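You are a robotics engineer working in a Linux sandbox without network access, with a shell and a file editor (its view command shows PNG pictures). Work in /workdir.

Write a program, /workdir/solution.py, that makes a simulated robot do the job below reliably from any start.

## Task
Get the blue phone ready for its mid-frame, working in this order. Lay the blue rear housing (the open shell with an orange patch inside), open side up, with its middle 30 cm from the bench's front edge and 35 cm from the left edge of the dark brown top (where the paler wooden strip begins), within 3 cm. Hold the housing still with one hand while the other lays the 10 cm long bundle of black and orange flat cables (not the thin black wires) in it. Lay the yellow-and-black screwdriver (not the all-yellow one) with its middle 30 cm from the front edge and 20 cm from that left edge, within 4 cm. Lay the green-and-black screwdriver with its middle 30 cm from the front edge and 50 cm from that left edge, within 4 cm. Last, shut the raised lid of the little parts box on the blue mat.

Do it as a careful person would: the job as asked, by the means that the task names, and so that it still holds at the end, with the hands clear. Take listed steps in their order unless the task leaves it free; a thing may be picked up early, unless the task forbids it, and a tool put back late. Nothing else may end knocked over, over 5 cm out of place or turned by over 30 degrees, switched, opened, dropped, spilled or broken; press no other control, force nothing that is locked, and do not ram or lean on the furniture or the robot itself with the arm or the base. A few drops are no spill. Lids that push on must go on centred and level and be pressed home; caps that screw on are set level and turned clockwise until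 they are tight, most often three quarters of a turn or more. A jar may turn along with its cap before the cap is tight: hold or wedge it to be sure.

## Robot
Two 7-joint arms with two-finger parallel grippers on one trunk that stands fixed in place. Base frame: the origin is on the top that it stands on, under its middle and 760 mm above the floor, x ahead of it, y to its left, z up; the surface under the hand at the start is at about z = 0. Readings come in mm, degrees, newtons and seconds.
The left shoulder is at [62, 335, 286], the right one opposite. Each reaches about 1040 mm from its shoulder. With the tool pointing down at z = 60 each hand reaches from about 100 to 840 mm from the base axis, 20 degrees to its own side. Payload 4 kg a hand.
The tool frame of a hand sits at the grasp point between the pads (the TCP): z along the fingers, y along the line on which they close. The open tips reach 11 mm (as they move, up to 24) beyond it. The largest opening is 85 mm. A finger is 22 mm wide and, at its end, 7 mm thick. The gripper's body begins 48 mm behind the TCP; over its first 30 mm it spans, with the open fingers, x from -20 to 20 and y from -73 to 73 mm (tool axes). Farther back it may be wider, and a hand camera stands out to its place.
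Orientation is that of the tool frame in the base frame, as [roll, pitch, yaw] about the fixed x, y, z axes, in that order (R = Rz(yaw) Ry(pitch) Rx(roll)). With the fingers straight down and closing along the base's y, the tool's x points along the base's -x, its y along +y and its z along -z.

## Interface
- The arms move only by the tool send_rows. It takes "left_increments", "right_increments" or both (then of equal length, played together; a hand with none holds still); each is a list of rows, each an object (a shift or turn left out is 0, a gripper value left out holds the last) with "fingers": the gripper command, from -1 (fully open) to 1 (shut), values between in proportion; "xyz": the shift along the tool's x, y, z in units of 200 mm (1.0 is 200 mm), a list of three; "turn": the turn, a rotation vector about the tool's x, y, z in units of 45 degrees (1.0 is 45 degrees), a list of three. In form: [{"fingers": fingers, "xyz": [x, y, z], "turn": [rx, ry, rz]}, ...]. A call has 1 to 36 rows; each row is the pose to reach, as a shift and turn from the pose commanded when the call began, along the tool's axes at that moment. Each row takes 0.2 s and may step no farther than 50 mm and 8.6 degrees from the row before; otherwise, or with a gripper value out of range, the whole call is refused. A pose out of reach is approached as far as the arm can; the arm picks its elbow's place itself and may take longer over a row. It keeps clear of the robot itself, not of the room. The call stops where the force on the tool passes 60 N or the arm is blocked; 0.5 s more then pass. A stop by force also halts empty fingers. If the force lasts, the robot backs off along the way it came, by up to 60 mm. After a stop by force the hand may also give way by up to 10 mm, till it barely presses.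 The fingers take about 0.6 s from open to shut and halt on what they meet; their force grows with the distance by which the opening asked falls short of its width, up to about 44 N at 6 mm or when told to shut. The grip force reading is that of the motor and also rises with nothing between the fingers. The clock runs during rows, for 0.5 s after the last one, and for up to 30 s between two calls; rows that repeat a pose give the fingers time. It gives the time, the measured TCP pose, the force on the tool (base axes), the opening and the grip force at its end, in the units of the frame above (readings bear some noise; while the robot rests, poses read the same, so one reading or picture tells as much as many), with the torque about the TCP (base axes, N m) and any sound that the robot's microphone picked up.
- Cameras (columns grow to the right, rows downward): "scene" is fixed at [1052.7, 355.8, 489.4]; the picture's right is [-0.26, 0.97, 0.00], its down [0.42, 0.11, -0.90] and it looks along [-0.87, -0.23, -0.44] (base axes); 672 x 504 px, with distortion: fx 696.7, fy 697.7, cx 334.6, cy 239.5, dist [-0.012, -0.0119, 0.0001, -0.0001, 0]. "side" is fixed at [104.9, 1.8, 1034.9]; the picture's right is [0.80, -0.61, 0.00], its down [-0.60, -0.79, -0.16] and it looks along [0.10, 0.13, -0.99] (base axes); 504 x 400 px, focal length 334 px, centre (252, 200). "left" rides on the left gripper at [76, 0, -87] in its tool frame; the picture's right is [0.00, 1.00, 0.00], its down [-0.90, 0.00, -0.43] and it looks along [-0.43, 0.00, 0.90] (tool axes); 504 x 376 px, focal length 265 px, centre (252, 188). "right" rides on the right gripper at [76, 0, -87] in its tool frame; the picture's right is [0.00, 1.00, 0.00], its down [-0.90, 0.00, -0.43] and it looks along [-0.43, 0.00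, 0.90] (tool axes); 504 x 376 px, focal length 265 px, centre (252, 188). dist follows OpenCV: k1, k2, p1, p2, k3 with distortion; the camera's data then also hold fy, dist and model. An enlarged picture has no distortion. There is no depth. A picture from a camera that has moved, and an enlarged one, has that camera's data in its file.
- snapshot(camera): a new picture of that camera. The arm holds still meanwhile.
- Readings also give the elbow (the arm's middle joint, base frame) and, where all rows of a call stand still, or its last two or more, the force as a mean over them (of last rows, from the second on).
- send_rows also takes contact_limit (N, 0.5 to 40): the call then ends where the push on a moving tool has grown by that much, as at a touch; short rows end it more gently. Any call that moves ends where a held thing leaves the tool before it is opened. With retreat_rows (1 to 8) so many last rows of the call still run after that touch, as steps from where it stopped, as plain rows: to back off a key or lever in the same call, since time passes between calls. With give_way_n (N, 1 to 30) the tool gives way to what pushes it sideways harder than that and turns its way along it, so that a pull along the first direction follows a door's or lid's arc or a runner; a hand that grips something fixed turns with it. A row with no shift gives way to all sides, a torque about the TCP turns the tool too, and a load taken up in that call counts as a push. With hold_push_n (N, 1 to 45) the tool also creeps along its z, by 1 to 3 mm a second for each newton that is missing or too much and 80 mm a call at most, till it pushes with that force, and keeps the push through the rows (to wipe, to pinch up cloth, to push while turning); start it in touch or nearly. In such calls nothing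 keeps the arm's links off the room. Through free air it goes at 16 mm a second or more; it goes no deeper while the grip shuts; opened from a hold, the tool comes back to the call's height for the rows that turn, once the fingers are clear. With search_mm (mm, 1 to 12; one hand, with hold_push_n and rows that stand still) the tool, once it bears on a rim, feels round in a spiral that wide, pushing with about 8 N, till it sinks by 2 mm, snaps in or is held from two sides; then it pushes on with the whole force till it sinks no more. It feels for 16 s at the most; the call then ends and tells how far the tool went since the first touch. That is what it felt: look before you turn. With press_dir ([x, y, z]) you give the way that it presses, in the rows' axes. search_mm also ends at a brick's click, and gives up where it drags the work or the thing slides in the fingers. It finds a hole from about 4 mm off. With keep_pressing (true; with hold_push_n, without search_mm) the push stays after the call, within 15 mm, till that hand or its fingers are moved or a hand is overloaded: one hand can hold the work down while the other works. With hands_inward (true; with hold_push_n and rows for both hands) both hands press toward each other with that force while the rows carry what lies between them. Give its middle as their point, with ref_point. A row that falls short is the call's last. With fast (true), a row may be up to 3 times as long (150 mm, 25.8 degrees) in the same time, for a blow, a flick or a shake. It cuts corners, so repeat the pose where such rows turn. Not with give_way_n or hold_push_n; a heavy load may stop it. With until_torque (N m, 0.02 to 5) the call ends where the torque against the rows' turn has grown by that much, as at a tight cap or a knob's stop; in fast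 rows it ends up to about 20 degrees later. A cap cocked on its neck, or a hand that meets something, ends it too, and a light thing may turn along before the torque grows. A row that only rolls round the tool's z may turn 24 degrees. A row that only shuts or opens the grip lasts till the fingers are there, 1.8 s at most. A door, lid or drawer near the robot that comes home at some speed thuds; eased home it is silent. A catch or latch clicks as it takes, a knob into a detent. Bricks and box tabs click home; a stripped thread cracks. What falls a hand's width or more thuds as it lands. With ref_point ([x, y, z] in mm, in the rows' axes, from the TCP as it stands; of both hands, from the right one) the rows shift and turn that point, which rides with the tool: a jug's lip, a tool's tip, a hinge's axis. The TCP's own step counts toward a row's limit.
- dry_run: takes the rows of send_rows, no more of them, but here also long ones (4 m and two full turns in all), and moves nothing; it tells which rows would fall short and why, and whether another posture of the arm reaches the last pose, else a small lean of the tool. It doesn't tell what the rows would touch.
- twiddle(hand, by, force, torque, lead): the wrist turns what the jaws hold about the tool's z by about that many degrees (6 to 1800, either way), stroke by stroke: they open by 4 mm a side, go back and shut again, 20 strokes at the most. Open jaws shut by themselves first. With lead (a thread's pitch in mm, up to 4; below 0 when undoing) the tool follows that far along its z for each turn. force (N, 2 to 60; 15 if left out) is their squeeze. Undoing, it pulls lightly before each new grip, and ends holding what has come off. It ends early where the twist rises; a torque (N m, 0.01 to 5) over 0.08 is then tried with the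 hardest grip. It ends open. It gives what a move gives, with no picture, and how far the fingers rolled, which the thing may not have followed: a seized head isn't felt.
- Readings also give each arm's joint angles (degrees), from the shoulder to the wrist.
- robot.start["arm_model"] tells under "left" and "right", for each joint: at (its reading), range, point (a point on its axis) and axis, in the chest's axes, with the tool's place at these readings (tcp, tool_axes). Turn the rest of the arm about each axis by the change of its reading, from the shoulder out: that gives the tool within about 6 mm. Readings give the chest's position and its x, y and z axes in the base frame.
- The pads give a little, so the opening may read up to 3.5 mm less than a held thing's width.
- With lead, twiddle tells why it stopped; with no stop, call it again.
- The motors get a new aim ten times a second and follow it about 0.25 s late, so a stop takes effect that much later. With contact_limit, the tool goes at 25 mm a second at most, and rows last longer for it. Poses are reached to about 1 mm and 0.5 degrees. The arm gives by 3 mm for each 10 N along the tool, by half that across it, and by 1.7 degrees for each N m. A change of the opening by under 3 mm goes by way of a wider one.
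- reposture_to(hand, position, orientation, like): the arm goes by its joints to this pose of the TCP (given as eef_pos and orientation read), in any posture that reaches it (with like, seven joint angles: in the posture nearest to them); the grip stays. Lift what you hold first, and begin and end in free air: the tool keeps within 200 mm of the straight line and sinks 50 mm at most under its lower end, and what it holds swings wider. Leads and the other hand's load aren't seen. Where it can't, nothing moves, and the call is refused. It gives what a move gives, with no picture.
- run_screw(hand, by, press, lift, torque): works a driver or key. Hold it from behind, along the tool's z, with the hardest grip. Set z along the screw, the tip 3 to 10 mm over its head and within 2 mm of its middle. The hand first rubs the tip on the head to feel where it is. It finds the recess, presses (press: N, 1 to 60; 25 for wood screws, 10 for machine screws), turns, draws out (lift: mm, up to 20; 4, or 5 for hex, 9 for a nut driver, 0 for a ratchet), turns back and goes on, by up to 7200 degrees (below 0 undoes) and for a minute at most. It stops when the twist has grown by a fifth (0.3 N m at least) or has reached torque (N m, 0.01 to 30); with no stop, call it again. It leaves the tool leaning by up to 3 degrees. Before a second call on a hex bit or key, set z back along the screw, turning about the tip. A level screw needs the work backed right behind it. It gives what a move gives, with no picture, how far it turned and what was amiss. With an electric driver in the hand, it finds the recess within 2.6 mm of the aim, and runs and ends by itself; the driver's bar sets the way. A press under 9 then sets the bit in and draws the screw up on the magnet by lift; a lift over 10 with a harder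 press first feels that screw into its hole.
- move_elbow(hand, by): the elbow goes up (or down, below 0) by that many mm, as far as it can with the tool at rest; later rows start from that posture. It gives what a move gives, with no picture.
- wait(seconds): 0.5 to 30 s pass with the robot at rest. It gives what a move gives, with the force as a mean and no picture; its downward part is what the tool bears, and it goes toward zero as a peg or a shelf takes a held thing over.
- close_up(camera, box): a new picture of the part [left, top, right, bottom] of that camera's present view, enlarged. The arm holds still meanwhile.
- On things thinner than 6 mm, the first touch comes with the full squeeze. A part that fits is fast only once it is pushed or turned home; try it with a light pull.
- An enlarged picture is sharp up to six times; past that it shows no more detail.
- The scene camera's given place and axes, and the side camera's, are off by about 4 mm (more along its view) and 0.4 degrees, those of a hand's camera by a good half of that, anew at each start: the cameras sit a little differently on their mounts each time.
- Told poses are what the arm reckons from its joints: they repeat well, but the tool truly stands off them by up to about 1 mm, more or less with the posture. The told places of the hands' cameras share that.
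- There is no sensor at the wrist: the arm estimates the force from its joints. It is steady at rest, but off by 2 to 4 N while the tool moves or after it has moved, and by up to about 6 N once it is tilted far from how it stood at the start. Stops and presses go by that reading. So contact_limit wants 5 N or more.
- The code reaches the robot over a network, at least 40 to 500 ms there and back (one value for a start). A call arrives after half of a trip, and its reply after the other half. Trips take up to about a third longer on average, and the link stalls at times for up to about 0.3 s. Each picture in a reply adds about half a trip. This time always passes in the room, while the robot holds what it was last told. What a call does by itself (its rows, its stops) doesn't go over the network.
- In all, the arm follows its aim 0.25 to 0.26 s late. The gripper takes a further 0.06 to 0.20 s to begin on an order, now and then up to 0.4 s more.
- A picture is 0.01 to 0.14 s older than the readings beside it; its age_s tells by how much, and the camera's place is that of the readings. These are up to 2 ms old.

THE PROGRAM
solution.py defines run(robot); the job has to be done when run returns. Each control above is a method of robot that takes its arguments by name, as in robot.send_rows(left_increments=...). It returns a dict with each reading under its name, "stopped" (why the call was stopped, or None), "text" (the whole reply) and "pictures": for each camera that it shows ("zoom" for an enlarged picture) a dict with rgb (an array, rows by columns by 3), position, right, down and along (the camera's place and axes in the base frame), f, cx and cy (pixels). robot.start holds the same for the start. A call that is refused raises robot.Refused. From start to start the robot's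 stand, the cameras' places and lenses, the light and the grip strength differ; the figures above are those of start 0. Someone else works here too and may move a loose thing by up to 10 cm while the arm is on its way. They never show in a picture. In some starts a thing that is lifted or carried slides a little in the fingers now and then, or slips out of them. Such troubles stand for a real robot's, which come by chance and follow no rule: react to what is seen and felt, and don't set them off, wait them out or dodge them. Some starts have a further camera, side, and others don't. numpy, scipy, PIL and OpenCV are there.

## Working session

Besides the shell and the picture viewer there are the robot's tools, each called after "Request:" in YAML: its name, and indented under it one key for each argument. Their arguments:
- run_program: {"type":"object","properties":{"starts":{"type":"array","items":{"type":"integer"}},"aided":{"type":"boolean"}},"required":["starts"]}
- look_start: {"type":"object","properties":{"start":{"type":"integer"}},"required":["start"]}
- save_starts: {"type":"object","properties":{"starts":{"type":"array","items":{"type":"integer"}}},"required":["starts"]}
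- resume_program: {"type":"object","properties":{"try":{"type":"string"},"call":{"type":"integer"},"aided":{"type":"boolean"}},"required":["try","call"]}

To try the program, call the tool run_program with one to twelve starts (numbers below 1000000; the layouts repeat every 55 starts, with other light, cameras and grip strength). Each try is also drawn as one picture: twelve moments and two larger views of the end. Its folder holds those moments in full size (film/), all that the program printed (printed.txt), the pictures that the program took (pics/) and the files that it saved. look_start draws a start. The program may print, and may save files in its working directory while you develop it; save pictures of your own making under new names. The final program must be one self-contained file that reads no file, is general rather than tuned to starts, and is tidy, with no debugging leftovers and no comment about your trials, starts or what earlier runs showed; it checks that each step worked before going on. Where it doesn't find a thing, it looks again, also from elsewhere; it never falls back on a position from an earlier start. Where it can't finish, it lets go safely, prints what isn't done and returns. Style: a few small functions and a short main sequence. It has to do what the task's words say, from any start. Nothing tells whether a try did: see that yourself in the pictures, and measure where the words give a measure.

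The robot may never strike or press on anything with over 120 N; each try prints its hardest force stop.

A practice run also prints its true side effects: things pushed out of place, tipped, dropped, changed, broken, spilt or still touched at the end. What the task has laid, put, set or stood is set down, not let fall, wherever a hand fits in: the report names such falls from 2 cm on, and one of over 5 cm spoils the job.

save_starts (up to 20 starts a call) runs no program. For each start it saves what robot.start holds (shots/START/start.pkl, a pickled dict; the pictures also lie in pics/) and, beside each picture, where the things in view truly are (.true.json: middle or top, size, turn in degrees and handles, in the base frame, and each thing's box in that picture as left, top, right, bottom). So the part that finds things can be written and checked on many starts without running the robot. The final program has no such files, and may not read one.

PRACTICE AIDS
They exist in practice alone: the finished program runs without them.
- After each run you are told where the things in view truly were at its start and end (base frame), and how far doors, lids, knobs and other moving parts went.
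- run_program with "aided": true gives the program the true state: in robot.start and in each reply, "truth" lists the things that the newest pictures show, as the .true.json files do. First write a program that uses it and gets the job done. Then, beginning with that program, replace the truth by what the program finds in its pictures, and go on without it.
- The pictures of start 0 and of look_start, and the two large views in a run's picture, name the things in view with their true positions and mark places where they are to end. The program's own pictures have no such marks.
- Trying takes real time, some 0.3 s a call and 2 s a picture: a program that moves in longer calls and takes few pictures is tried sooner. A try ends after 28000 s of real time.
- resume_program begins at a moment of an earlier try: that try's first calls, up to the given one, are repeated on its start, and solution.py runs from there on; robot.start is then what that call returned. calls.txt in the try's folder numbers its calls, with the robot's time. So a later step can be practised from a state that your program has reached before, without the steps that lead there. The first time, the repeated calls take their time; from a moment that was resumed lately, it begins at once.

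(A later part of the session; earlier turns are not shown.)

Request:
run_program:
  starts: [3,4,2]
  aided: true

```text
start 3: the program ran to its end; ended at 294 s after 134 calls; force stops 0; side effects: none; picture: runs/012_start3/film.png
truly, at the start (base frame, mm): blue rear housing middle [326.0, 290.0, 10.0], turned 48.0 degrees; repair bench top [194.0, -183.0, 0.0], turned -90.0 degrees; flex cable bundle middle [518.0, 222.0, 12.0], turned 93.0 degrees; yellow precision screwdriver middle [371.0, 165.0, 10.0], turned -156.0 degrees; green precision screwdriver middle [375.0, 121.0, 10.0], turned -6.0 degrees; left mat lid middle [569.0, 85.0, 29.0], turned to 142.0 degrees (shut 0.0, open 142.0); small shield can middle [501.0, 499.0, 28.0], turned -24.0 degrees; rusty vibration motor middle [496.0, 484.0, 30.0], turned -163.0 degrees; small shield can middle [489.0, 496.0, 28.0], turned -48.0 degrees; earpiece speaker middle [517.0, 468.0, 33.0], turned -19.0 degrees; earpiece speaker middle [515.0, 470.0, 29.0], turned -29.0 degrees; small shield can middle [499.0, 473.0, 28.0], turned -78.0 degrees; round speaker magnet middle [502.0, 485.0, 14.0], turned -88.0 degrees; white phone frame middle [526.0, 617.0, 21.0], turned 15.0 degrees; solder wire spool middle [525.0, 430.0, 14.0], turned -138.0 degrees; teal phone body middle [517.0, 687.0, 39.0], turned 5.0 degrees
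truly, at the end (base frame, mm): blue rear housing middle [141.0, 110.0, 4.0], turned -14.0 degrees; repair bench top [194.0, -183.0, 0.0], turned -90.0 degrees; flex cable bundle middle [137.0, 112.0, 8.0], turned -16.0 degrees; yellow precision screwdriver middle [147.0, 254.0, 8.0], turned 165.0 degrees; green precision screwdriver middle [139.0, -42.0, 8.0], turned 14.0 degrees; left mat lid middle [519.0, 85.0, 12.0], turned to -0.0 degrees (shut 0.0, open 142.0); alcohol spray bottle trigger middle [510.0, -214.0, 180.0], turned to -0.0 degrees (shut 0.0, open 20.0); black wallet middle [222.0, 605.0, 122.0], turned -86.0 degrees; dark rubber block middle [253.0, 652.0, 119.0], turned -89.0 degrees; glue carton middle [256.0, 605.0, 67.0], turned -88.0 degrees; opened black phone middle [368.0, 607.0, 26.0], turned 8.0 degrees; long tweezers middle [274.0, 732.0, 116.0], turned -94.0 degrees; swab carton middle [259.0, 647.0, 67.0], turned -95.0 degrees; black back cover middle [372.0, 603.0, 20.0], turned 3.0 degrees; pink and blue toothbrush middle [365.0, 508.0, 13.0], turned 3.0 degrees; yellow basket middle [252.0, 657.0, 65.0], turned -92.0 degrees
truly, parts that move: left mat lid turns from 0 (shut) to 142 (open) degrees: 142 at the start, -0 to 142 on the way, -0 at the end; alcohol spray bottle trigger turns from 0 (shut) to 20 (open) degrees: -0 at the start, -0 to -0 on the way, -0 at the end; hot plate power button slides from 0 (shut) to 2 (open) mm: -0 at the start, -0 to -0 on the way, -0 at the end; middle mat lid turns from 0 (shut) to 142 (open) degrees: -0 at the start, -0 to -0 on the way, -0 at the end
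The job is done.

start 4: the program ran to its end; ended at 296 s after 136 calls; force stops 0; side effects: none; picture: runs/012_start4/film.png
truly, at the start (base frame, mm): blue rear housing middle [426.0, 240.0, 10.0], turned 48.0 degrees; repair bench top [294.0, -233.0, 0.0], turned -90.0 degrees; flex cable bundle middle [618.0, 172.0, 12.0], turned 93.0 degrees; yellow precision screwdriver middle [471.0, 115.0, 10.0], turned -156.0 degrees; green precision screwdriver middle [475.0, 71.0, 10.0], turned -6.0 degrees; left mat lid middle [669.0, 35.0, 29.0], turned to 142.0 degrees (shut 0.0, open 142.0); beige rag middle [498.0, -76.0, 10.0], its own corners [[413.0, -41.0, 3.0], [449.0, -153.0, 2.0], [574.0, -105.0, 6.0], [552.0, -3.0, 8.0]], 73% lying open; teal main board middle [462.0, 390.0, 12.0], turned 0.0 degrees; dark grey phone middle [470.0, -16.0, 9.0], turned 13.0 degrees; magnifying glass middle [471.0, 428.0, 6.0], turned 177.0 degrees; copper-shielded board middle [457.0, 368.0, 6.0], turned 10.0 degrees; flux syringe middle [529.0, 341.0, 12.0], turned -88.0 degrees; green circuit board middle [443.0, 390.0, 6.0], turned 20.0 degrees; brown wick carton middle [535.0, 387.0, 7.0], turned 14.0 degrees; pink and blue toothbrush middle [465.0, 457.0, 13.0], turned 2.0 degrees; black backing sheet middle [504.0, 412.0, 1.0], turned 6.0 degrees
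truly, at the end (base frame, mm): blue rear housing middle [241.0, 58.0, 4.0], turned -16.0 degrees; repair bench top [294.0, -233.0, 0.0], turned -90.0 degrees; flex cable bundle middle [232.0, 61.0, 8.0], turned -18.0 degrees; yellow precision screwdriver middle [246.0, 204.0, 8.0], turned 165.0 degrees; green precision screwdriver middle [241.0, -91.0, 8.0], turned 15.0 degrees; left mat lid middle [619.0, 35.0, 12.0], turned to -0.0 degrees (shut 0.0, open 142.0); black wallet middle [322.0, 555.0, 122.0], turned -86.0 degrees; dark rubber block middle [353.0, 602.0, 119.0], turned -89.0 degrees; long tweezers middle [374.0, 682.0, 116.0], turned -94.0 degrees; glue carton middle [356.0, 555.0, 67.0], turned -88.0 degrees; swab carton middle [359.0, 597.0, 67.0], turned -95.0 degrees; yellow basket middle [352.0, 607.0, 65.0], turned -92.0 degrees; amber tape roll middle [328.0, 556.0, 48.0], turned -90.0 degrees; opened black phone middle [468.0, 557.0, 26.0], turned 8.0 degrees; black back cover middle [472.0, 553.0, 20.0], turned 3.0 degrees; blue pry tool middle [334.0, 631.0, 27.0], turned -92.0 degrees
truly, parts that move: left mat lid turns from 0 (shut) to 142 (open) degrees: 142 at the start, -0.1 to 142 on the way, -0 at the end; alcohol spray bottle trigger turns from 0 (shut) to 20 (open) degrees: -0 at the start, -0 to -0 on the way, -0 at the end; middle mat lid turns from 0 (shut) to 142 (open) degrees: -0 at the start, -0 to -0 on the way, -0 at the end
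The job is done.

start 2: the program ran to its end; ended at 278 s after 130 calls; force stops 0; side effects: none; picture: runs/012_start2/film.png
truly, at the start (base frame, mm): blue rear housing middle [376.0, 240.0, 10.0], turned 48.0 degrees; repair bench top [244.0, -233.0, 0.0], turned -90.0 degrees; flex cable bundle middle [568.0, 172.0, 12.0], turned 93.0 degrees; yellow precision screwdriver middle [421.0, 115.0, 10.0], turned -156.0 degrees; green precision screwdriver middle [425.0, 71.0, 10.0], turned -6.0 degrees; left mat lid middle [619.0, 35.0, 29.0], turned to 142.0 degrees (shut 0.0, open 142.0); alcohol spray bottle trigger middle [560.0, -264.0, 180.0], turned to -0.0 degrees (shut 0.0, open 20.0); small shield can middle [539.0, 446.0, 28.0], turned -48.0 degrees; small shield can middle [551.0, 449.0, 28.0], turned -24.0 degrees; rusty vibration motor middle [546.0, 434.0, 30.0], turned -163.0 degrees; earpiece speaker middle [567.0, 418.0, 33.0], turned -19.0 degrees; small shield can middle [549.0, 423.0, 28.0], turned -78.0 degrees; earpiece speaker middle [565.0, 420.0, 29.0], turned -29.0 degrees; beige rag middle [448.0, -76.0, 10.0], its own corners [[363.0, -41.0, 3.0], [399.0, -153.0, 2.0], [524.0, -105.0, 6.0], [502.0, -3.0, 8.0]], 73% lying open; round speaker magnet middle [552.0, 435.0, 14.0], turned -88.0 degrees; dark grey phone middle [420.0, -16.0, 9.0], turned 13.0 degrees
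truly, at the end (base frame, mm): blue rear housing middle [190.0, 63.0, 4.0], turned -15.0 degrees; repair bench top [244.0, -233.0, 0.0], turned -90.0 degrees; flex cable bundle middle [177.0, 66.0, 8.0], turned -19.0 degrees; yellow precision screwdriver middle [194.0, 208.0, 8.0], turned 165.0 degrees; green precision screwdriver middle [195.0, -90.0, 8.0], turned 15.0 degrees; left mat lid middle [569.0, 35.0, 12.0], turned to -0.0 degrees (shut 0.0, open 142.0); dark rubber block middle [303.0, 602.0, 119.0], turned -89.0 degrees; black wallet middle [272.0, 555.0, 122.0], turned -86.0 degrees; long tweezers middle [324.0, 682.0, 116.0], turned -94.0 degrees; glue carton middle [306.0, 555.0, 67.0], turned -88.0 degrees; swab carton middle [309.0, 597.0, 67.0], turned -95.0 degrees; yellow basket middle [302.0, 607.0, 65.0], turned -92.0 degrees; amber tape roll middle [278.0, 556.0, 48.0], turned -90.0 degrees; opened black phone middle [418.0, 557.0, 26.0], turned 8.0 degrees; black back cover middle [422.0, 553.0, 20.0], turned 3.0 degrees; pink and blue toothbrush middle [415.0, 458.0, 13.0], turned 3.0 degrees
truly, parts that move: left mat lid turns from 0 (shut) to 142 (open) degrees: 142 at the start, -0.1 to 142 on the way, -0 at the end; alcohol spray bottle trigger turns from 0 (shut) to 20 (open) degrees: -0 at the start, -0 to -0 on the way, -0 at the end; middle mat lid turns from 0 (shut) to 142 (open) degrees: -0 at the start, -0 to -0 on the way, -0 at the end
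The job is done.
```

```bash
cd /workdir; grep -v snapshot runs/012_start3/log.txt | cut -c1-190 | sed -n '46,82p'; ls runs/012_start3 runs/012_start3/film
```

```text
44 95s L [513.2, 221.3, 68.4] [180, 0, -85] F [0, 1, -1] w 26.9 q [-2, 41, -24, 100, 23, 43, 52]
45 97s L [317.1, 257.2, 67.6] [-180, 0, -125] F [0, 0, 0] w 26.9 q [-10, 27, -32, 137, 37, 24, 71]
46 104s R [335.1, -42.2, 199.8] [-169, -28, 142] F [0, -1, 1] w 85.1 q [35, 33, 8, 90, -24, 81, 126]
47 105s R [334.8, -42.0, 199.7] [-169, -28, 142] F [0, -1, 0] w 85.1 q [35, 33, 8, 90, -24, 81, 126]
48 108s R [190.6, 96.9, 90.9] [179, -55, 167] F [-2, 1, 0] w 85.1 q [39, 56, -8, 90, -40, 73, 146]
      truth flex cable bundle [322.0, 253.0, 48.0] 52.0 7
      match housing 0.83  [143. 109. 346.] err 0.7 0.8 1.5
50 110s R [193.5, 96.6, 44.9] [-180, -55, 166] F [-3, -2, -1] w 85.1 q [39, 61, -9, 88, -40, 71, 149]
      match housing 0.83  [145. 108. 347.] err 2.9 1.0 2.0
52 116s R [195.7, 96.3, 15.1] [-180, -55, 166] F [-1, -1, 0] w 85.1 q [39, 65, -8, 87, -40, 69, 150] touch
53 116s R [195.5, 96.1, 18.3] [-180, -55, 166] F [-1, 0, -1] w 85.1 q [39, 64, -8, 87, -40, 69, 150]
54 118s R [195.6, 95.6, 18.6] [-180, -55, 166] F [-2, 0, -1] w 74.8 q [39, 64, -8, 87, -40, 69, 150]
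55 122s L [161.1, 207.5, 68.1] [164, -9, -172] F [0, 2, 0] w 26.9 q [15, 35, -49, 140, 36, 41, 79]
56 123s R [195.6, 95.6, 18.6] [-180, -55, 166] F [-2, -1, -1] w 74.8 q [39, 64, -8, 87, -40, 69, 150]
57 126s L [138.7, 115.8, 68.9] [177, -2, 166] F [0, -1, -1] w 26.9 q [32, 31, -50, 140, 47, 32, 72]
58 130s L [139.2, 117.1, 28.5] [177, -2, 166] F [1, 1, 1] w 26.5 q [42, 36, -37, 142, 62, 23, 59] touch
59 132s L [139.2, 117.1, 28.5] [177, -2, 166] F [0, 1, 0] w 43.9 q [42, 36, -37, 142, 62, 23, 59]
60 134s L [139.1, 118.0, 110.0] [177, -2, 166] F [-1, 1, 0] w 43.9 q [21, 26, -62, 137, 36, 40, 83]
61 137s L [159.9, 206.7, 199.8] [-180, 0, -153] F [0, 1, -1] w 43.9 q [-59, 22, -126, 138, 21, 57, 72]
62 144s L [339.2, 468.4, 282.5] [-180, 0, -5] F [-1, 1, 0] w 44.4 q [-94, 16, -82, 107, 17, 71, 11]
63 146s L [380.1, 530.0, 299.6] [-180, 0, 30] F [0, 1, 0] w 43.9 q [-78, 20, -62, 95, 18, 76, -17]
64 148s R [195.6, 95.6, 18.5] [-180, -55, 166] F [-2, 0, 1] w 85.1 q [39, 64, -8, 87, -40, 69, 150]
65 149s R [195.5, 95.2, 110.2] [-180, -55, 166] F [-3, -1, 0] w 85.1 q [38, 54, -9, 89, -39, 76, 144]
66 156s R [179.6, 104.4, 170.2] [-163, 7, 56] F [-3, -1, 0] w 85.1 q [81, 32, 28, 97, -35, 66, 17]
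67 160s R [171.2, 108.4, 199.9] [-180, 0, 0] F [0, -1, 1] w 85.1 q [108, 31, 49, 96, -25, 65, -51]
      truth blue rear housing [141.0, 110.0, 4.0] -14.0 0
      truth flex cable bundle [137.0, 112.0, 8.0] -16.0 4
      match housing 0.69  [142. 111. 346.] err 0.5 0.9 0.0
      match cable b 0.82  [135. 114. 346.] err -2.8 1.3 2.0
69 164s R [420.4, 188.4, 229.3] [-180, 0, 0] F [0, -1, 1] w 85.1 q [70, 52, 44, 46, -33, 90, -40]
      match yellow- 0.90  [370. 167. 204.] err 0.2 -2.4 0.5
71 166s R [382.3, 173.7, 110.9] [-180, 0, 24] F [-1, 0, 0] w 85.1 q [75, 52, 38, 69, -32, 68, -13]
      match yellow- 0.93  [371. 166. 204.] err -0.3 -0.7 0.5
73 168s R [391.2, 174.6, 60.3] [180, 0, 24] F [-1, -1, 1] w 85.1 q [73, 57, 36, 70, -33, 64, -11]
74 170s R [391.0, 174.7, 60.5] [180, 0, 24] F [0, -1, 1] w 38.0 q [74, 57, 36, 70, -33, 64, -11]
      match yellow- 0.94  [371. 165. 204.] err 0.3 -0.6 0.0
76 175s R [390.5, 174.2, 24.5] [180, 0, 24] F [-1, 0, 3] w 38.4 q [73, 60, 34, 71, -34, 60, -11] touch
runs/012_start3:
calls.txt
film
film.png
log.txt
pics
printed.txt
shots.pkl
solution.py

runs/012_start3/film:
00_0s.png
01_25s.png
02_46s.png
03_59s.png
04_82s.png
05_104s.png
06_123s.png
07_156s.png
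08_187s.png
09_211s.png
10_251s.png
11_294s.png
```

View /workdir/runs/012_start3/film.png

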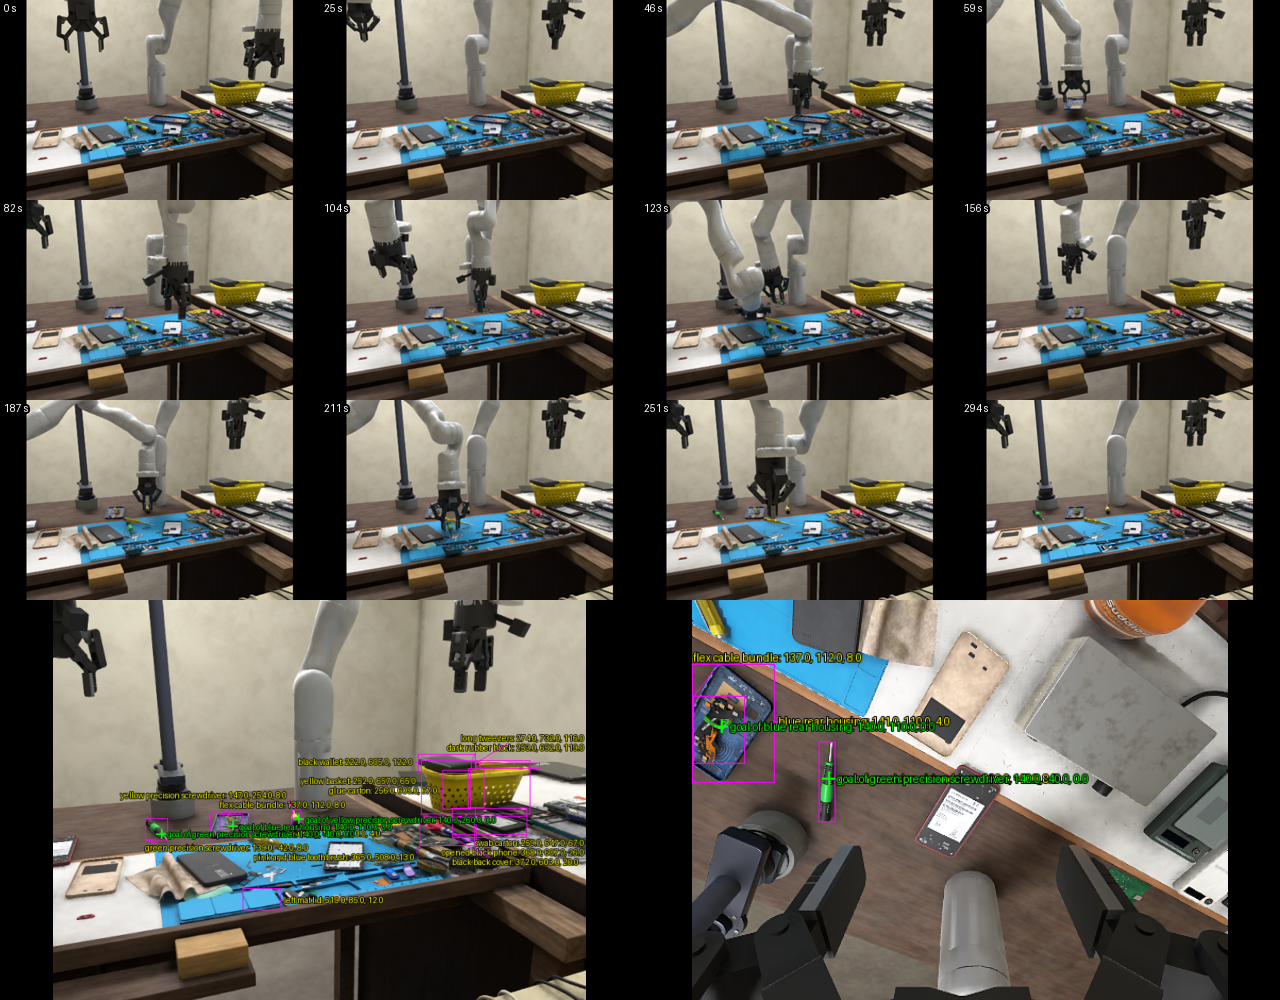

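Request:
run_program:
  starts: [7,9,10,12,13,14,15,16,17,18]
  aided: true

```text
start 7: the program ran to its end; ended at 274 s after 137 calls; force stops 0; side effects: none; picture: runs/013_start7/film.png
truly, at the start (base frame, mm): blue rear housing middle [426.0, 240.0, 10.0], turned 48.0 degrees; repair bench top [294.0, -233.0, 0.0], turned -90.0 degrees; flex cable bundle middle [618.0, 172.0, 12.0], turned 93.0 degrees; yellow precision screwdriver middle [471.0, 115.0, 10.0], turned -156.0 degrees; green precision screwdriver middle [475.0, 71.0, 10.0], turned -6.0 degrees; left mat lid middle [669.0, 35.0, 29.0], turned to 142.0 degrees (shut 0.0, open 142.0); flux syringe middle [529.0, 341.0, 12.0], turned -88.0 degrees; teal main board middle [462.0, 390.0, 12.0], turned 0.0 degrees; brown wick carton middle [535.0, 387.0, 7.0], turned 14.0 degrees; syringe cap middle [578.0, 350.0, 12.0], turned -90.0 degrees; grey toothbrush middle [548.0, 371.0, 5.0], turned 18.0 degrees; small shield can middle [599.0, 423.0, 28.0], turned -78.0 degrees; earpiece speaker middle [617.0, 418.0, 33.0], turned -19.0 degrees; brown flex board middle [530.0, 312.0, 4.0], turned 60.0 degrees; rusty vibration motor middle [596.0, 434.0, 30.0], turned -163.0 degrees; small shield can middle [589.0, 446.0, 28.0], turned -48.0 degrees
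truly, at the end (base frame, mm): blue rear housing middle [241.0, 59.0, 4.0], turned -15.0 degrees; repair bench top [294.0, -233.0, 0.0], turned -90.0 degrees; flex cable bundle middle [234.0, 61.0, 8.0], turned -18.0 degrees; yellow precision screwdriver middle [246.0, 203.0, 8.0], turned 165.0 degrees; green precision screwdriver middle [240.0, -93.0, 8.0], turned 15.0 degrees; left mat lid middle [619.0, 35.0, 12.0], turned to -0.0 degrees (shut 0.0, open 142.0); black wallet middle [322.0, 555.0, 122.0], turned -86.0 degrees; dark rubber block middle [353.0, 602.0, 119.0], turned -89.0 degrees; long tweezers middle [374.0, 682.0, 116.0], turned -94.0 degrees; glue carton middle [356.0, 555.0, 67.0], turned -88.0 degrees; swab carton middle [359.0, 597.0, 67.0], turned -95.0 degrees; yellow basket middle [352.0, 607.0, 65.0], turned -92.0 degrees; amber tape roll middle [328.0, 556.0, 48.0], turned -90.0 degrees; opened black phone middle [468.0, 557.0, 26.0], turned 8.0 degrees; black back cover middle [472.0, 553.0, 20.0], turned 3.0 degrees; blue pry tool middle [334.0, 631.0, 27.0], turned -92.0 degrees
truly, parts that move: left mat lid turns from 0 (shut) to 142 (open) degrees: 142 at the start, -0.1 to 142 on the way, -0 at the end; middle mat lid turns from 0 (shut) to 142 (open) degrees: -0 at the start, -0 to -0 on the way, -0 at the end
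The job is done.

start 9: the program ran to its end; ended at 309 s after 131 calls; force stops 0; side effects: none; picture: runs/013_start9/film.png
truly, at the start (base frame, mm): blue rear housing middle [326.0, 290.0, 10.0], turned 48.0 degrees; repair bench top [194.0, -183.0, 0.0], turned -90.0 degrees; flex cable bundle middle [518.0, 222.0, 12.0], turned 93.0 degrees; yellow precision screwdriver middle [371.0, 165.0, 10.0], turned -156.0 degrees; green precision screwdriver middle [375.0, 121.0, 10.0], turned -6.0 degrees; left mat lid middle [569.0, 85.0, 29.0], turned to 142.0 degrees (shut 0.0, open 142.0); small shield can middle [501.0, 499.0, 28.0], turned -24.0 degrees; small shield can middle [489.0, 496.0, 28.0], turned -48.0 degrees; rusty vibration motor middle [496.0, 484.0, 30.0], turned -163.0 degrees; earpiece speaker middle [517.0, 468.0, 33.0], turned -19.0 degrees; small shield can middle [499.0, 473.0, 28.0], turned -78.0 degrees; earpiece speaker middle [515.0, 470.0, 29.0], turned -29.0 degrees; white phone frame middle [526.0, 617.0, 21.0], turned 15.0 degrees; round speaker magnet middle [502.0, 485.0, 14.0], turned -88.0 degrees; dark grey phone middle [370.0, 34.0, 9.0], turned 13.0 degrees; teal phone body middle [517.0, 687.0, 39.0], turned 5.0 degrees
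truly, at the end (base frame, mm): blue rear housing middle [144.0, 106.0, 4.0], turned -15.0 degrees; repair bench top [194.0, -183.0, 0.0], turned -90.0 degrees; flex cable bundle middle [132.0, 113.0, 8.0], turned -18.0 degrees; yellow precision screwdriver middle [148.0, 252.0, 8.0], turned 165.0 degrees; green precision screwdriver middle [145.0, -42.0, 8.0], turned 16.0 degrees; left mat lid middle [519.0, 85.0, 12.0], turned to -0.0 degrees (shut 0.0, open 142.0); alcohol spray bottle trigger middle [510.0, -214.0, 180.0], turned to -0.0 degrees (shut 0.0, open 20.0); black wallet middle [222.0, 605.0, 122.0], turned -86.0 degrees; dark rubber block middle [253.0, 652.0, 119.0], turned -89.0 degrees; glue carton middle [256.0, 605.0, 67.0], turned -88.0 degrees; opened black phone middle [368.0, 607.0, 26.0], turned 8.0 degrees; long tweezers middle [274.0, 732.0, 116.0], turned -94.0 degrees; swab carton middle [259.0, 647.0, 67.0], turned -95.0 degrees; black back cover middle [372.0, 603.0, 20.0], turned 3.0 degrees; pink and blue toothbrush middle [365.0, 508.0, 13.0], turned 3.0 degrees; small shield can middle [489.0, 496.0, 28.0], turned -48.0 degrees
truly, parts that move: left mat lid turns from 0 (shut) to 142 (open) degrees: 142 at the start, -0.1 to 142 on the way, -0 at the end; alcohol spray bottle trigger turns from 0 (shut) to 20 (open) degrees: -0 at the start, -0 to -0 on the way, -0 at the end; middle mat lid turns from 0 (shut) to 142 (open) degrees: -0 at the start, -0 to -0 on the way, -0 at the end
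The job is done.

start 10: the program ran to its end; ended at 322 s after 137 calls; force stops 0; side effects: none; picture: runs/013_start10/film.png
truly, at the start (base frame, mm): blue rear housing middle [426.0, 240.0, 10.0], turned 48.0 degrees; repair bench top [294.0, -232.0, 0.0], turned -90.0 degrees; flex cable bundle middle [618.0, 172.0, 12.0], turned 93.0 degrees; yellow precision screwdriver middle [471.0, 115.0, 10.0], turned -156.0 degrees; green precision screwdriver middle [475.0, 71.0, 10.0], turned -6.0 degrees; left mat lid middle [669.0, 35.0, 29.0], turned to 142.0 degrees (shut 0.0, open 142.0); teal main board middle [462.0, 390.0, 12.0], turned 0.0 degrees; magnifying glass middle [471.0, 429.0, 6.0], turned 177.0 degrees; pink and blue toothbrush middle [465.0, 457.0, 13.0], turned 2.0 degrees; green circuit board middle [442.0, 391.0, 6.0], turned 20.0 degrees; brown wick carton middle [535.0, 387.0, 7.0], turned 14.0 degrees; small shield can middle [589.0, 446.0, 28.0], turned -48.0 degrees; copper-shielded board middle [457.0, 368.0, 6.0], turned 10.0 degrees; black backing sheet middle [504.0, 412.0, 1.0], turned 6.0 degrees; small shield can middle [599.0, 423.0, 28.0], turned -78.0 degrees; flux syringe middle [529.0, 341.0, 12.0], turned -88.0 degrees
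truly, at the end (base frame, mm): blue rear housing middle [240.0, 62.0, 4.0], turned -15.0 degrees; repair bench top [294.0, -232.0, 0.0], turned -90.0 degrees; flex cable bundle middle [231.0, 65.0, 8.0], turned -18.0 degrees; yellow precision screwdriver middle [246.0, 206.0, 8.0], turned 165.0 degrees; green precision screwdriver middle [241.0, -89.0, 8.0], turned 15.0 degrees; left mat lid middle [619.0, 35.0, 12.0], turned to -0.0 degrees (shut 0.0, open 142.0); black wallet middle [322.0, 555.0, 122.0], turned -86.0 degrees; dark rubber block middle [353.0, 602.0, 119.0], turned -89.0 degrees; long tweezers middle [374.0, 682.0, 116.0], turned -94.0 degrees; glue carton middle [356.0, 555.0, 67.0], turned -88.0 degrees; swab carton middle [359.0, 597.0, 67.0], turned -94.0 degrees; yellow basket middle [352.0, 607.0, 65.0], turned -92.0 degrees; amber tape roll middle [328.0, 556.0, 48.0], turned -90.0 degrees; opened black phone middle [468.0, 557.0, 26.0], turned 9.0 degrees; black back cover middle [472.0, 553.0, 20.0], turned 3.0 degrees; blue pry tool middle [333.0, 632.0, 27.0], turned -92.0 degrees
truly, parts that move: left mat lid turns from 0 (shut) to 142 (open) degrees: 142 at the start, -0.1 to 142 on the way, -0 at the end; middle mat lid turns from 0 (shut) to 142 (open) degrees: -0 at the start, -0 to -0 on the way, -0 at the end
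The job is done.

start 12: the program ran to its end; ended at 323 s after 131 calls; force stops 0; side effects: none; picture: runs/013_start12/film.png
truly, at the start (base frame, mm): blue rear housing middle [326.0, 290.0, 10.0], turned 48.0 degrees; repair bench top [194.0, -182.0, 0.0], turned -90.0 degrees; flex cable bundle middle [518.0, 222.0, 12.0], turned 93.0 degrees; yellow precision screwdriver middle [371.0, 165.0, 10.0], turned -156.0 degrees; green precision screwdriver middle [375.0, 121.0, 10.0], turned -6.0 degrees; left mat lid middle [569.0, 85.0, 29.0], turned to 142.0 degrees (shut 0.0, open 142.0); small shield can middle [501.0, 499.0, 28.0], turned -24.0 degrees; small shield can middle [489.0, 496.0, 28.0], turned -48.0 degrees; rusty vibration motor middle [496.0, 484.0, 30.0], turned -163.0 degrees; white phone frame middle [526.0, 617.0, 21.0], turned 15.0 degrees; earpiece speaker middle [516.0, 468.0, 33.0], turned -19.0 degrees; small shield can middle [499.0, 473.0, 28.0], turned -78.0 degrees; earpiece speaker middle [515.0, 470.0, 29.0], turned -29.0 degrees; alcohol spray bottle trigger middle [510.0, -214.0, 180.0], turned to -0.0 degrees (shut 0.0, open 20.0); round speaker magnet middle [502.0, 485.0, 14.0], turned -88.0 degrees; teal phone body middle [516.0, 687.0, 39.0], turned 5.0 degrees
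truly, at the end (base frame, mm): blue rear housing middle [139.0, 107.0, 4.0], turned -16.0 degrees; repair bench top [194.0, -182.0, 0.0], turned -90.0 degrees; flex cable bundle middle [126.0, 113.0, 8.0], turned -20.0 degrees; yellow precision screwdriver middle [146.0, 253.0, 8.0], turned 165.0 degrees; green precision screwdriver middle [143.0, -42.0, 8.0], turned 15.0 degrees; left mat lid middle [519.0, 85.0, 12.0], turned to -0.0 degrees (shut 0.0, open 142.0); alcohol spray bottle trigger middle [510.0, -214.0, 180.0], turned to -0.0 degrees (shut 0.0, open 20.0); black wallet middle [222.0, 605.0, 122.0], turned -86.0 degrees; dark rubber block middle [253.0, 652.0, 119.0], turned -89.0 degrees; glue carton middle [256.0, 605.0, 67.0], turned -88.0 degrees; opened black phone middle [368.0, 607.0, 26.0], turned 9.0 degrees; long tweezers middle [274.0, 732.0, 116.0], turned -94.0 degrees; black back cover middle [372.0, 603.0, 20.0], turned 3.0 degrees; pink and blue toothbrush middle [365.0, 508.0, 13.0], turned 3.0 degrees; small shield can middle [489.0, 496.0, 28.0], turned -48.0 degrees; yellow basket middle [252.0, 657.0, 65.0], turned -92.0 degrees
truly, parts that move: left mat lid turns from 0 (shut) to 142 (open) degrees: 142 at the start, -0.1 to 142 on the way, -0 at the end; alcohol spray bottle trigger turns from 0 (shut) to 20 (open) degrees: -0 at the start, -0 to -0 on the way, -0 at the end; right mat lid turns from 0 (shut) to 142 (open) degrees: -0 at the start, -0 to -0 on the way, -0 at the end; middle mat lid turns from 0 (shut) to 142 (open) degrees: -0 at the start, -0 to -0 on the way, -0 at the end
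The job is done.

start 13: the program ran to its end; ended at 285 s after 134 calls; force stops 0; side effects: none; picture: runs/013_start13/film.png
truly, at the start (base frame, mm): blue rear housing middle [426.0, 240.0, 10.0], turned 48.0 degrees; repair bench top [294.0, -232.0, 0.0], turned -90.0 degrees; flex cable bundle middle [618.0, 172.0, 12.0], turned 93.0 degrees; yellow precision screwdriver middle [471.0, 115.0, 10.0], turned -156.0 degrees; green precision screwdriver middle [475.0, 71.0, 10.0], turned -6.0 degrees; left mat lid middle [669.0, 35.0, 29.0], turned to 142.0 degrees (shut 0.0, open 142.0); dark grey phone middle [470.0, -16.0, 9.0], turned 13.0 degrees; beige rag middle [499.0, -76.0, 10.0], its own corners [[413.0, -41.0, 3.0], [449.0, -153.0, 2.0], [574.0, -105.0, 6.0], [552.0, -3.0, 8.0]], 73% lying open; green lens cloth middle [549.0, -36.0, 4.0], its own corners [[520.0, -3.0, 3.0], [528.0, -72.0, 4.0], [530.0, -77.0, 5.0], [519.0, -8.0, 4.0]], 56% lying open; thin grey flex strip middle [470.0, 50.0, 3.0], turned -16.0 degrees; black sensor piece middle [510.0, 48.0, 3.0], turned 36.0 degrees; long black SIM tray middle [532.0, 34.0, 3.0], turned -45.0 degrees; small steel clip middle [519.0, 58.0, 4.0], turned 133.0 degrees; pink SIM tray middle [582.0, -29.0, 3.0], turned -95.0 degrees; microphone piece middle [492.0, 80.0, 3.0], turned 68.0 degrees; shield plate middle [526.0, 72.0, 3.0], turned 107.0 degrees
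truly, at the end (base frame, mm): blue rear housing middle [242.0, 62.0, 4.0], turned -15.0 degrees; repair bench top [294.0, -232.0, 0.0], turned -90.0 degrees; flex cable bundle middle [230.0, 64.0, 8.0], turned -22.0 degrees; yellow precision screwdriver middle [248.0, 206.0, 8.0], turned 165.0 degrees; green precision screwdriver middle [243.0, -88.0, 8.0], turned 16.0 degrees; left mat lid middle [619.0, 35.0, 12.0], turned to -0.0 degrees (shut 0.0, open 142.0); black wallet middle [322.0, 555.0, 122.0], turned -86.0 degrees; glue carton middle [356.0, 555.0, 67.0], turned -88.0 degrees; swab carton middle [359.0, 597.0, 67.0], turned -94.0 degrees; yellow basket middle [352.0, 607.0, 65.0], turned -92.0 degrees; amber tape roll middle [328.0, 556.0, 48.0], turned -90.0 degrees; opened black phone middle [468.0, 557.0, 26.0], turned 9.0 degrees; black back cover middle [472.0, 553.0, 20.0], turned 3.0 degrees; pink and blue toothbrush middle [465.0, 458.0, 13.0], turned 3.0 degrees; red opened phone middle [285.0, -280.0, 4.0], turned -90.0 degrees; silver phone frame middle [473.0, 644.0, 21.0], turned 9.0 degrees
truly, parts that move: left mat lid turns from 0 (shut) to 142 (open) degrees: 142 at the start, -0.1 to 142 on the way, -0 at the end; middle mat lid turns from 0 (shut) to 142 (open) degrees: -0 at the start, -0 to -0 on the way, -0 at the end
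The job is done.

start 14: the program ran to its end; ended at 311 s after 136 calls; force stops 0; side effects: none; picture: runs/013_start14/film.png
truly, at the start (base frame, mm): blue rear housing middle [376.0, 240.0, 10.0], turned 48.0 degrees; repair bench top [244.0, -233.0, 0.0], turned -90.0 degrees; flex cable bundle middle [568.0, 172.0, 12.0], turned 93.0 degrees; yellow precision screwdriver middle [421.0, 115.0, 10.0], turned -156.0 degrees; green precision screwdriver middle [425.0, 71.0, 10.0], turned -6.0 degrees; left mat lid middle [619.0, 35.0, 29.0], turned to 142.0 degrees (shut 0.0, open 142.0); alcohol spray bottle trigger middle [560.0, -264.0, 180.0], turned to -0.0 degrees (shut 0.0, open 20.0); flux syringe middle [479.0, 341.0, 12.0], turned -88.0 degrees; beige rag middle [448.0, -76.0, 10.0], its own corners [[363.0, -41.0, 3.0], [399.0, -153.0, 2.0], [524.0, -105.0, 6.0], [502.0, -3.0, 8.0]], 73% lying open; short blue charging board middle [474.0, 276.0, 4.0], turned 121.0 degrees; grey SIM reader board middle [488.0, 288.0, 5.0], turned -39.0 degrees; brown flex board middle [480.0, 312.0, 4.0], turned 60.0 degrees; long blue charging board middle [499.0, 289.0, 5.0], turned 95.0 degrees; tiny green sensor board middle [490.0, 298.0, 3.0], turned 104.0 degrees; long green charging board middle [512.0, 281.0, 7.0], turned 102.0 degrees; green antenna board middle [485.0, 263.0, 3.0], turned 6.0 degrees
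truly, at the end (base frame, mm): blue rear housing middle [191.0, 62.0, 4.0], turned -15.0 degrees; repair bench top [244.0, -233.0, 0.0], turned -90.0 degrees; flex cable bundle middle [182.0, 67.0, 8.0], turned -17.0 degrees; yellow precision screwdriver middle [195.0, 206.0, 8.0], turned 165.0 degrees; green precision screwdriver middle [192.0, -90.0, 8.0], turned 15.0 degrees; left mat lid middle [569.0, 35.0, 12.0], turned to -0.0 degrees (shut 0.0, open 142.0); dark rubber block middle [303.0, 602.0, 119.0], turned -89.0 degrees; black wallet middle [272.0, 555.0, 122.0], turned -86.0 degrees; long tweezers middle [324.0, 682.0, 116.0], turned -94.0 degrees; glue carton middle [306.0, 555.0, 67.0], turned -88.0 degrees; swab carton middle [309.0, 597.0, 67.0], turned -95.0 degrees; yellow basket middle [302.0, 607.0, 65.0], turned -92.0 degrees; amber tape roll middle [278.0, 556.0, 48.0], turned -90.0 degrees; opened black phone middle [418.0, 557.0, 26.0], turned 8.0 degrees; black back cover middle [422.0, 553.0, 20.0], turned 3.0 degrees; pink and blue toothbrush middle [415.0, 458.0, 13.0], turned 3.0 degrees
truly, parts that move: left mat lid turns from 0 (shut) to 142 (open) degrees: 142 at the start, -0.1 to 142 on the way, -0 at the end; alcohol spray bottle trigger turns from 0 (shut) to 20 (open) degrees: -0 at the start, -0 to -0 on the way, -0 at the end; right mat lid turns from 0 (shut) to 142 (open) degrees: -0 at the start, -0 to -0 on the way, -0 at the end; middle mat lid turns from 0 (shut) to 142 (open) degrees: -0 at the start, -0 to -0 on the way, -0 at the end
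The job is done.

start 15: the program ran to its end; ended at 282 s after 139 calls; force stops 0; side effects: none; picture: runs/013_start15/film.png
truly, at the start (base frame, mm): blue rear housing middle [426.0, 240.0, 10.0], turned 48.0 degrees; repair bench top [294.0, -233.0, 0.0], turned -90.0 degrees; flex cable bundle middle [618.0, 172.0, 12.0], turned 93.0 degrees; yellow precision screwdriver middle [471.0, 115.0, 10.0], turned -156.0 degrees; green precision screwdriver middle [475.0, 71.0, 10.0], turned -6.0 degrees; left mat lid middle [669.0, 35.0, 29.0], turned to 142.0 degrees (shut 0.0, open 142.0); teal main board middle [462.0, 390.0, 12.0], turned 0.0 degrees; copper-shielded board middle [457.0, 368.0, 6.0], turned 10.0 degrees; green circuit board middle [443.0, 390.0, 6.0], turned 20.0 degrees; pink and blue toothbrush middle [465.0, 457.0, 13.0], turned 2.0 degrees; magnifying glass middle [471.0, 428.0, 6.0], turned 177.0 degrees; card reader board middle [429.0, 404.0, 4.0], turned 20.0 degrees; flux syringe middle [529.0, 341.0, 12.0], turned -88.0 degrees; dark blue circuit board middle [421.0, 364.0, 4.0], turned 49.0 degrees; black backing sheet middle [504.0, 412.0, 1.0], turned 6.0 degrees; brown wick carton middle [535.0, 387.0, 7.0], turned 14.0 degrees
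truly, at the end (base frame, mm): blue rear housing middle [240.0, 57.0, 4.0], turned -17.0 degrees; repair bench top [294.0, -233.0, 0.0], turned -90.0 degrees; flex cable bundle middle [236.0, 59.0, 8.0], turned -20.0 degrees; yellow precision screwdriver middle [246.0, 203.0, 8.0], turned 165.0 degrees; green precision screwdriver middle [240.0, -91.0, 8.0], turned 15.0 degrees; left mat lid middle [619.0, 35.0, 12.0], turned to -0.0 degrees (shut 0.0, open 142.0); black wallet middle [322.0, 555.0, 122.0], turned -86.0 degrees; dark rubber block middle [353.0, 602.0, 119.0], turned -89.0 degrees; long tweezers middle [374.0, 682.0, 116.0], turned -94.0 degrees; glue carton middle [356.0, 555.0, 67.0], turned -88.0 degrees; swab carton middle [359.0, 597.0, 67.0], turned -95.0 degrees; yellow basket middle [352.0, 607.0, 65.0], turned -92.0 degrees; amber tape roll middle [328.0, 556.0, 48.0], turned -90.0 degrees; opened black phone middle [468.0, 557.0, 26.0], turned 8.0 degrees; black back cover middle [472.0, 553.0, 20.0], turned 3.0 degrees; blue pry tool middle [334.0, 631.0, 27.0], turned -92.0 degrees
truly, parts that move: left mat lid turns from 0 (shut) to 142 (open) degrees: 142 at the start, -0.1 to 142 on the way, -0 at the end; alcohol spray bottle trigger turns from 0 (shut) to 20 (open) degrees: -0 at the start, -0 to -0 on the way, -0 at the end; middle mat lid turns from 0 (shut) to 142 (open) degrees: -0 at the start, -0 to -0 on the way, -0 at the end
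The job is done.

start 16: the program ran to its end; ended at 588 s after 330 calls; force stops 0; side effects: flex bundle is still touched; picture: runs/013_start16/film.png
truly, at the start (base frame, mm): blue rear housing middle [376.0, 240.0, 10.0], turned 48.0 degrees; repair bench top [244.0, -233.0, 0.0], turned -90.0 degrees; flex cable bundle middle [568.0, 172.0, 12.0], turned 93.0 degrees; yellow precision screwdriver middle [421.0, 115.0, 10.0], turned -156.0 degrees; green precision screwdriver middle [425.0, 71.0, 10.0], turned -6.0 degrees; left mat lid middle [619.0, 35.0, 29.0], turned to 142.0 degrees (shut 0.0, open 142.0); alcohol spray bottle trigger middle [560.0, -264.0, 180.0], turned to -0.0 degrees (shut 0.0, open 20.0); flux syringe middle [479.0, 341.0, 12.0], turned -88.0 degrees; short blue charging board middle [474.0, 276.0, 4.0], turned 121.0 degrees; grey SIM reader board middle [488.0, 288.0, 5.0], turned -39.0 degrees; long blue charging board middle [499.0, 289.0, 5.0], turned 95.0 degrees; brown flex board middle [480.0, 312.0, 4.0], turned 60.0 degrees; long green charging board middle [512.0, 281.0, 7.0], turned 102.0 degrees; tiny green sensor board middle [490.0, 298.0, 3.0], turned 104.0 degrees; green antenna board middle [485.0, 263.0, 3.0], turned 6.0 degrees; right mat lid middle [569.0, -56.0, 12.0], turned to -0.0 degrees (shut 0.0, open 142.0)
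truly, at the end (base frame, mm): blue rear housing middle [189.0, 61.0, 4.0], turned -15.0 degrees; repair bench top [244.0, -233.0, 0.0], turned -90.0 degrees; flex cable bundle middle [211.0, 143.0, 38.0], turned 0.0 degrees; yellow precision screwdriver middle [421.0, 115.0, 10.0], turned -156.0 degrees; green precision screwdriver middle [425.0, 71.0, 10.0], turned -6.0 degrees; left mat lid middle [619.0, 35.0, 29.0], turned to 142.0 degrees (shut 0.0, open 142.0); yellow tester screwdriver middle [358.0, 121.0, 9.0], turned 40.0 degrees; thin grey flex strip middle [420.0, 50.0, 3.0], turned -16.0 degrees; black and silver mid-frame middle [450.0, 219.0, 5.0], turned -26.0 degrees; volume key middle [467.0, 158.0, 3.0], turned 86.0 degrees; silver SIM tray middle [462.0, 87.0, 3.0], turned -134.0 degrees; olive circuit board middle [404.0, 325.0, 4.0], turned 18.0 degrees; dark blue circuit board middle [371.0, 364.0, 4.0], turned 49.0 degrees; blue repair mat middle [449.0, 123.0, 5.0], turned -90.0 degrees; dark grey phone middle [421.0, -16.0, 9.0], turned 13.0 degrees; black sensor piece middle [461.0, 48.0, 3.0], turned 36.0 degrees
truly, parts that move: left mat lid turns from 0 (shut) to 142 (open) degrees: 142 at the start, 142 to 142 on the way, 142 at the end; alcohol spray bottle trigger turns from 0 (shut) to 20 (open) degrees: -0 at the start, -0 to -0 on the way, -0 at the end; right mat lid turns from 0 (shut) to 142 (open) degrees: -0 at the start, -0 to -0 on the way, -0 at the end; middle mat lid turns from 0 (shut) to 142 (open) degrees: -0 at the start, -0 to -0 on the way, -0 at the end
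right hand can't reach [215.  61. 200.]
While drawing back: the left hand felt nothing under it
While drawing back: the left hand felt nothing under it
While drawing back: the left hand felt nothing under it
Trouble: the right hand can't reach [215.  61. 200.]
While drawing back: the left hand felt nothing under it
While drawing back: the left hand felt nothing under it
While drawing back: the left hand felt nothing under it
Trouble: the right hand can't reach [215.  61. 200.]
While drawing back: the left hand felt nothing under it
While drawing back: the left hand felt nothing under it
While drawing back: the left hand felt nothing under it
Trouble: the right hand can't reach [215.  61. 200.]
While drawing back: the left hand felt nothing under it
While drawing back: the left hand felt nothing under it
While drawing back: the left hand felt nothing under it
Trouble: the right hand can't reach [215.  61. 200.]
While drawing back: the left hand felt nothing under it
While drawing back: the left hand felt nothing under it
While drawing back: the left hand felt nothing under it
Trouble: the right hand can't reach [215.  61. 200.]
While drawing back: the left hand felt nothing under it
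While drawing back: the left hand felt nothing under it
While drawing back: the left hand felt nothing under it
Trouble: the right hand can't reach [215.  61. 200.]
While drawing back: the left hand felt nothing under it
While drawing back: the left hand felt nothing under it
While drawing back: the left hand felt nothing under it
Trouble: the right hand can't reach [215.  61. 200.]
While drawing back: the left hand felt nothing under it
While drawing back: the left hand felt nothing under it
While drawing back: the left hand felt nothing under it
Trouble: the right hand can't reach [215.  61. 200.]
While drawing back: the left hand felt nothing under it
While drawing back: the left hand felt nothing under it
While drawing back: the left hand felt nothing under it
Trouble: the right hand can't reach [215.  61. 200.]
While drawing back: the left hand felt nothing under it
While drawing back: the left hand felt nothing under it
While drawing back: the left hand felt nothing under it
While drawing back: the left hand felt nothing under it
While drawing back: the left hand felt nothing under it
While drawing back: the left hand felt nothing under it
Not done: lay the cable bundle in the housing; lay the yellow-and-black screwdriver; lay the green-and-black screwdriver; shut the lid

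start 17: the program ran to its end; ended at 311 s after 136 calls; force stops 0; side effects: none; picture: runs/013_start17/film.png
truly, at the start (base frame, mm): blue rear housing middle [376.0, 240.0, 10.0], turned 48.0 degrees; repair bench top [244.0, -233.0, 0.0], turned -90.0 degrees; flex cable bundle middle [568.0, 172.0, 12.0], turned 93.0 degrees; yellow precision screwdriver middle [421.0, 115.0, 10.0], turned -156.0 degrees; green precision screwdriver middle [425.0, 71.0, 10.0], turned -6.0 degrees; left mat lid middle [619.0, 35.0, 29.0], turned to 142.0 degrees (shut 0.0, open 142.0); alcohol spray bottle trigger middle [560.0, -264.0, 180.0], turned to -0.0 degrees (shut 0.0, open 20.0); flux syringe middle [479.0, 341.0, 12.0], turned -88.0 degrees; teal main board middle [412.0, 390.0, 12.0], turned 0.0 degrees; brown wick carton middle [485.0, 387.0, 7.0], turned 14.0 degrees; syringe cap middle [528.0, 350.0, 12.0], turned -90.0 degrees; grey toothbrush middle [498.0, 371.0, 5.0], turned 18.0 degrees; small shield can middle [549.0, 423.0, 28.0], turned -78.0 degrees; earpiece speaker middle [567.0, 418.0, 33.0], turned -19.0 degrees; brown flex board middle [480.0, 312.0, 4.0], turned 60.0 degrees; copper-shielded board middle [407.0, 368.0, 6.0], turned 10.0 degrees
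truly, at the end (base frame, mm): blue rear housing middle [193.0, 57.0, 4.0], turned -16.0 degrees; repair bench top [244.0, -233.0, 0.0], turned -90.0 degrees; flex cable bundle middle [183.0, 59.0, 8.0], turned -20.0 degrees; yellow precision screwdriver middle [196.0, 205.0, 8.0], turned 165.0 degrees; green precision screwdriver middle [191.0, -89.0, 8.0], turned 15.0 degrees; left mat lid middle [569.0, 35.0, 12.0], turned to -0.0 degrees (shut 0.0, open 142.0); black wallet middle [272.0, 555.0, 122.0], turned -86.0 degrees; long tweezers middle [324.0, 682.0, 116.0], turned -94.0 degrees; glue carton middle [306.0, 555.0, 67.0], turned -88.0 degrees; swab carton middle [309.0, 597.0, 67.0], turned -95.0 degrees; yellow basket middle [302.0, 607.0, 65.0], turned -92.0 degrees; amber tape roll middle [278.0, 556.0, 48.0], turned -90.0 degrees; opened black phone middle [418.0, 557.0, 26.0], turned 8.0 degrees; black back cover middle [422.0, 553.0, 20.0], turned 3.0 degrees; pink and blue toothbrush middle [415.0, 458.0, 13.0], turned 3.0 degrees; black phone chassis middle [419.0, 659.0, 33.0], turned 7.0 degrees
truly, parts that move: left mat lid turns from 0 (shut) to 142 (open) degrees: 142 at the start, -0.1 to 142 on the way, -0 at the end; alcohol spray bottle trigger turns from 0 (shut) to 20 (open) degrees: -0 at the start, -0 to -0 on the way, -0 at the end; middle mat lid turns from 0 (shut) to 142 (open) degrees: -0 at the start, -0 to -0 on the way, -0 at the end
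The job is done.

start 18: the program ran to its end; ended at 283 s after 133 calls; force stops 0; side effects: none; picture: runs/013_start18/film.png
truly, at the start (base frame, mm): blue rear housing middle [376.0, 240.0, 10.0], turned 48.0 degrees; repair bench top [244.0, -232.0, 0.0], turned -90.0 degrees; flex cable bundle middle [568.0, 172.0, 12.0], turned 93.0 degrees; yellow precision screwdriver middle [421.0, 115.0, 10.0], turned -156.0 degrees; green precision screwdriver middle [425.0, 71.0, 10.0], turned -6.0 degrees; left mat lid middle [619.0, 35.0, 29.0], turned to 142.0 degrees (shut 0.0, open 142.0); earpiece speaker middle [566.0, 418.0, 33.0], turned -19.0 degrees; small shield can middle [549.0, 423.0, 28.0], turned -78.0 degrees; earpiece speaker middle [565.0, 420.0, 29.0], turned -29.0 degrees; syringe cap middle [528.0, 350.0, 12.0], turned -90.0 degrees; rusty vibration motor middle [546.0, 434.0, 30.0], turned -163.0 degrees; flux syringe middle [479.0, 341.0, 12.0], turned -88.0 degrees; small shield can middle [539.0, 446.0, 28.0], turned -48.0 degrees; burnt flux tin middle [559.0, 329.0, 12.0], turned -90.0 degrees; solder wire spool middle [575.0, 380.0, 14.0], turned -138.0 degrees; grey toothbrush middle [498.0, 371.0, 5.0], turned 18.0 degrees
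truly, at the end (base frame, mm): blue rear housing middle [195.0, 65.0, 4.0], turned -15.0 degrees; repair bench top [244.0, -232.0, 0.0], turned -90.0 degrees; flex cable bundle middle [186.0, 69.0, 8.0], turned -19.0 degrees; yellow precision screwdriver middle [201.0, 209.0, 8.0], turned 166.0 degrees; green precision screwdriver middle [194.0, -86.0, 8.0], turned 15.0 degrees; left mat lid middle [569.0, 35.0, 12.0], turned to -0.0 degrees (shut 0.0, open 142.0); dark rubber block middle [303.0, 602.0, 119.0], turned -89.0 degrees; black wallet middle [272.0, 555.0, 122.0], turned -86.0 degrees; long tweezers middle [324.0, 682.0, 116.0], turned -94.0 degrees; glue carton middle [306.0, 555.0, 67.0], turned -88.0 degrees; swab carton middle [309.0, 597.0, 67.0], turned -94.0 degrees; yellow basket middle [302.0, 607.0, 65.0], turned -92.0 degrees; amber tape roll middle [278.0, 556.0, 48.0], turned -90.0 degrees; opened black phone middle [418.0, 557.0, 26.0], turned 9.0 degrees; black back cover middle [422.0, 553.0, 20.0], turned 3.0 degrees; pink and blue toothbrush middle [415.0, 458.0, 13.0], turned 3.0 degrees
truly, parts that move: left mat lid turns from 0 (shut) to 142 (open) degrees: 142 at the start, -0.1 to 142 on the way, -0 at the end; middle mat lid turns from 0 (shut) to 142 (open) degrees: -0 at the start, -0 to -0 on the way, -0 at the end; right mat lid turns from 0 (shut) to 142 (open) degrees: -0 at the start, -0 to -0 on the way, -0 at the end
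The job is done.
```

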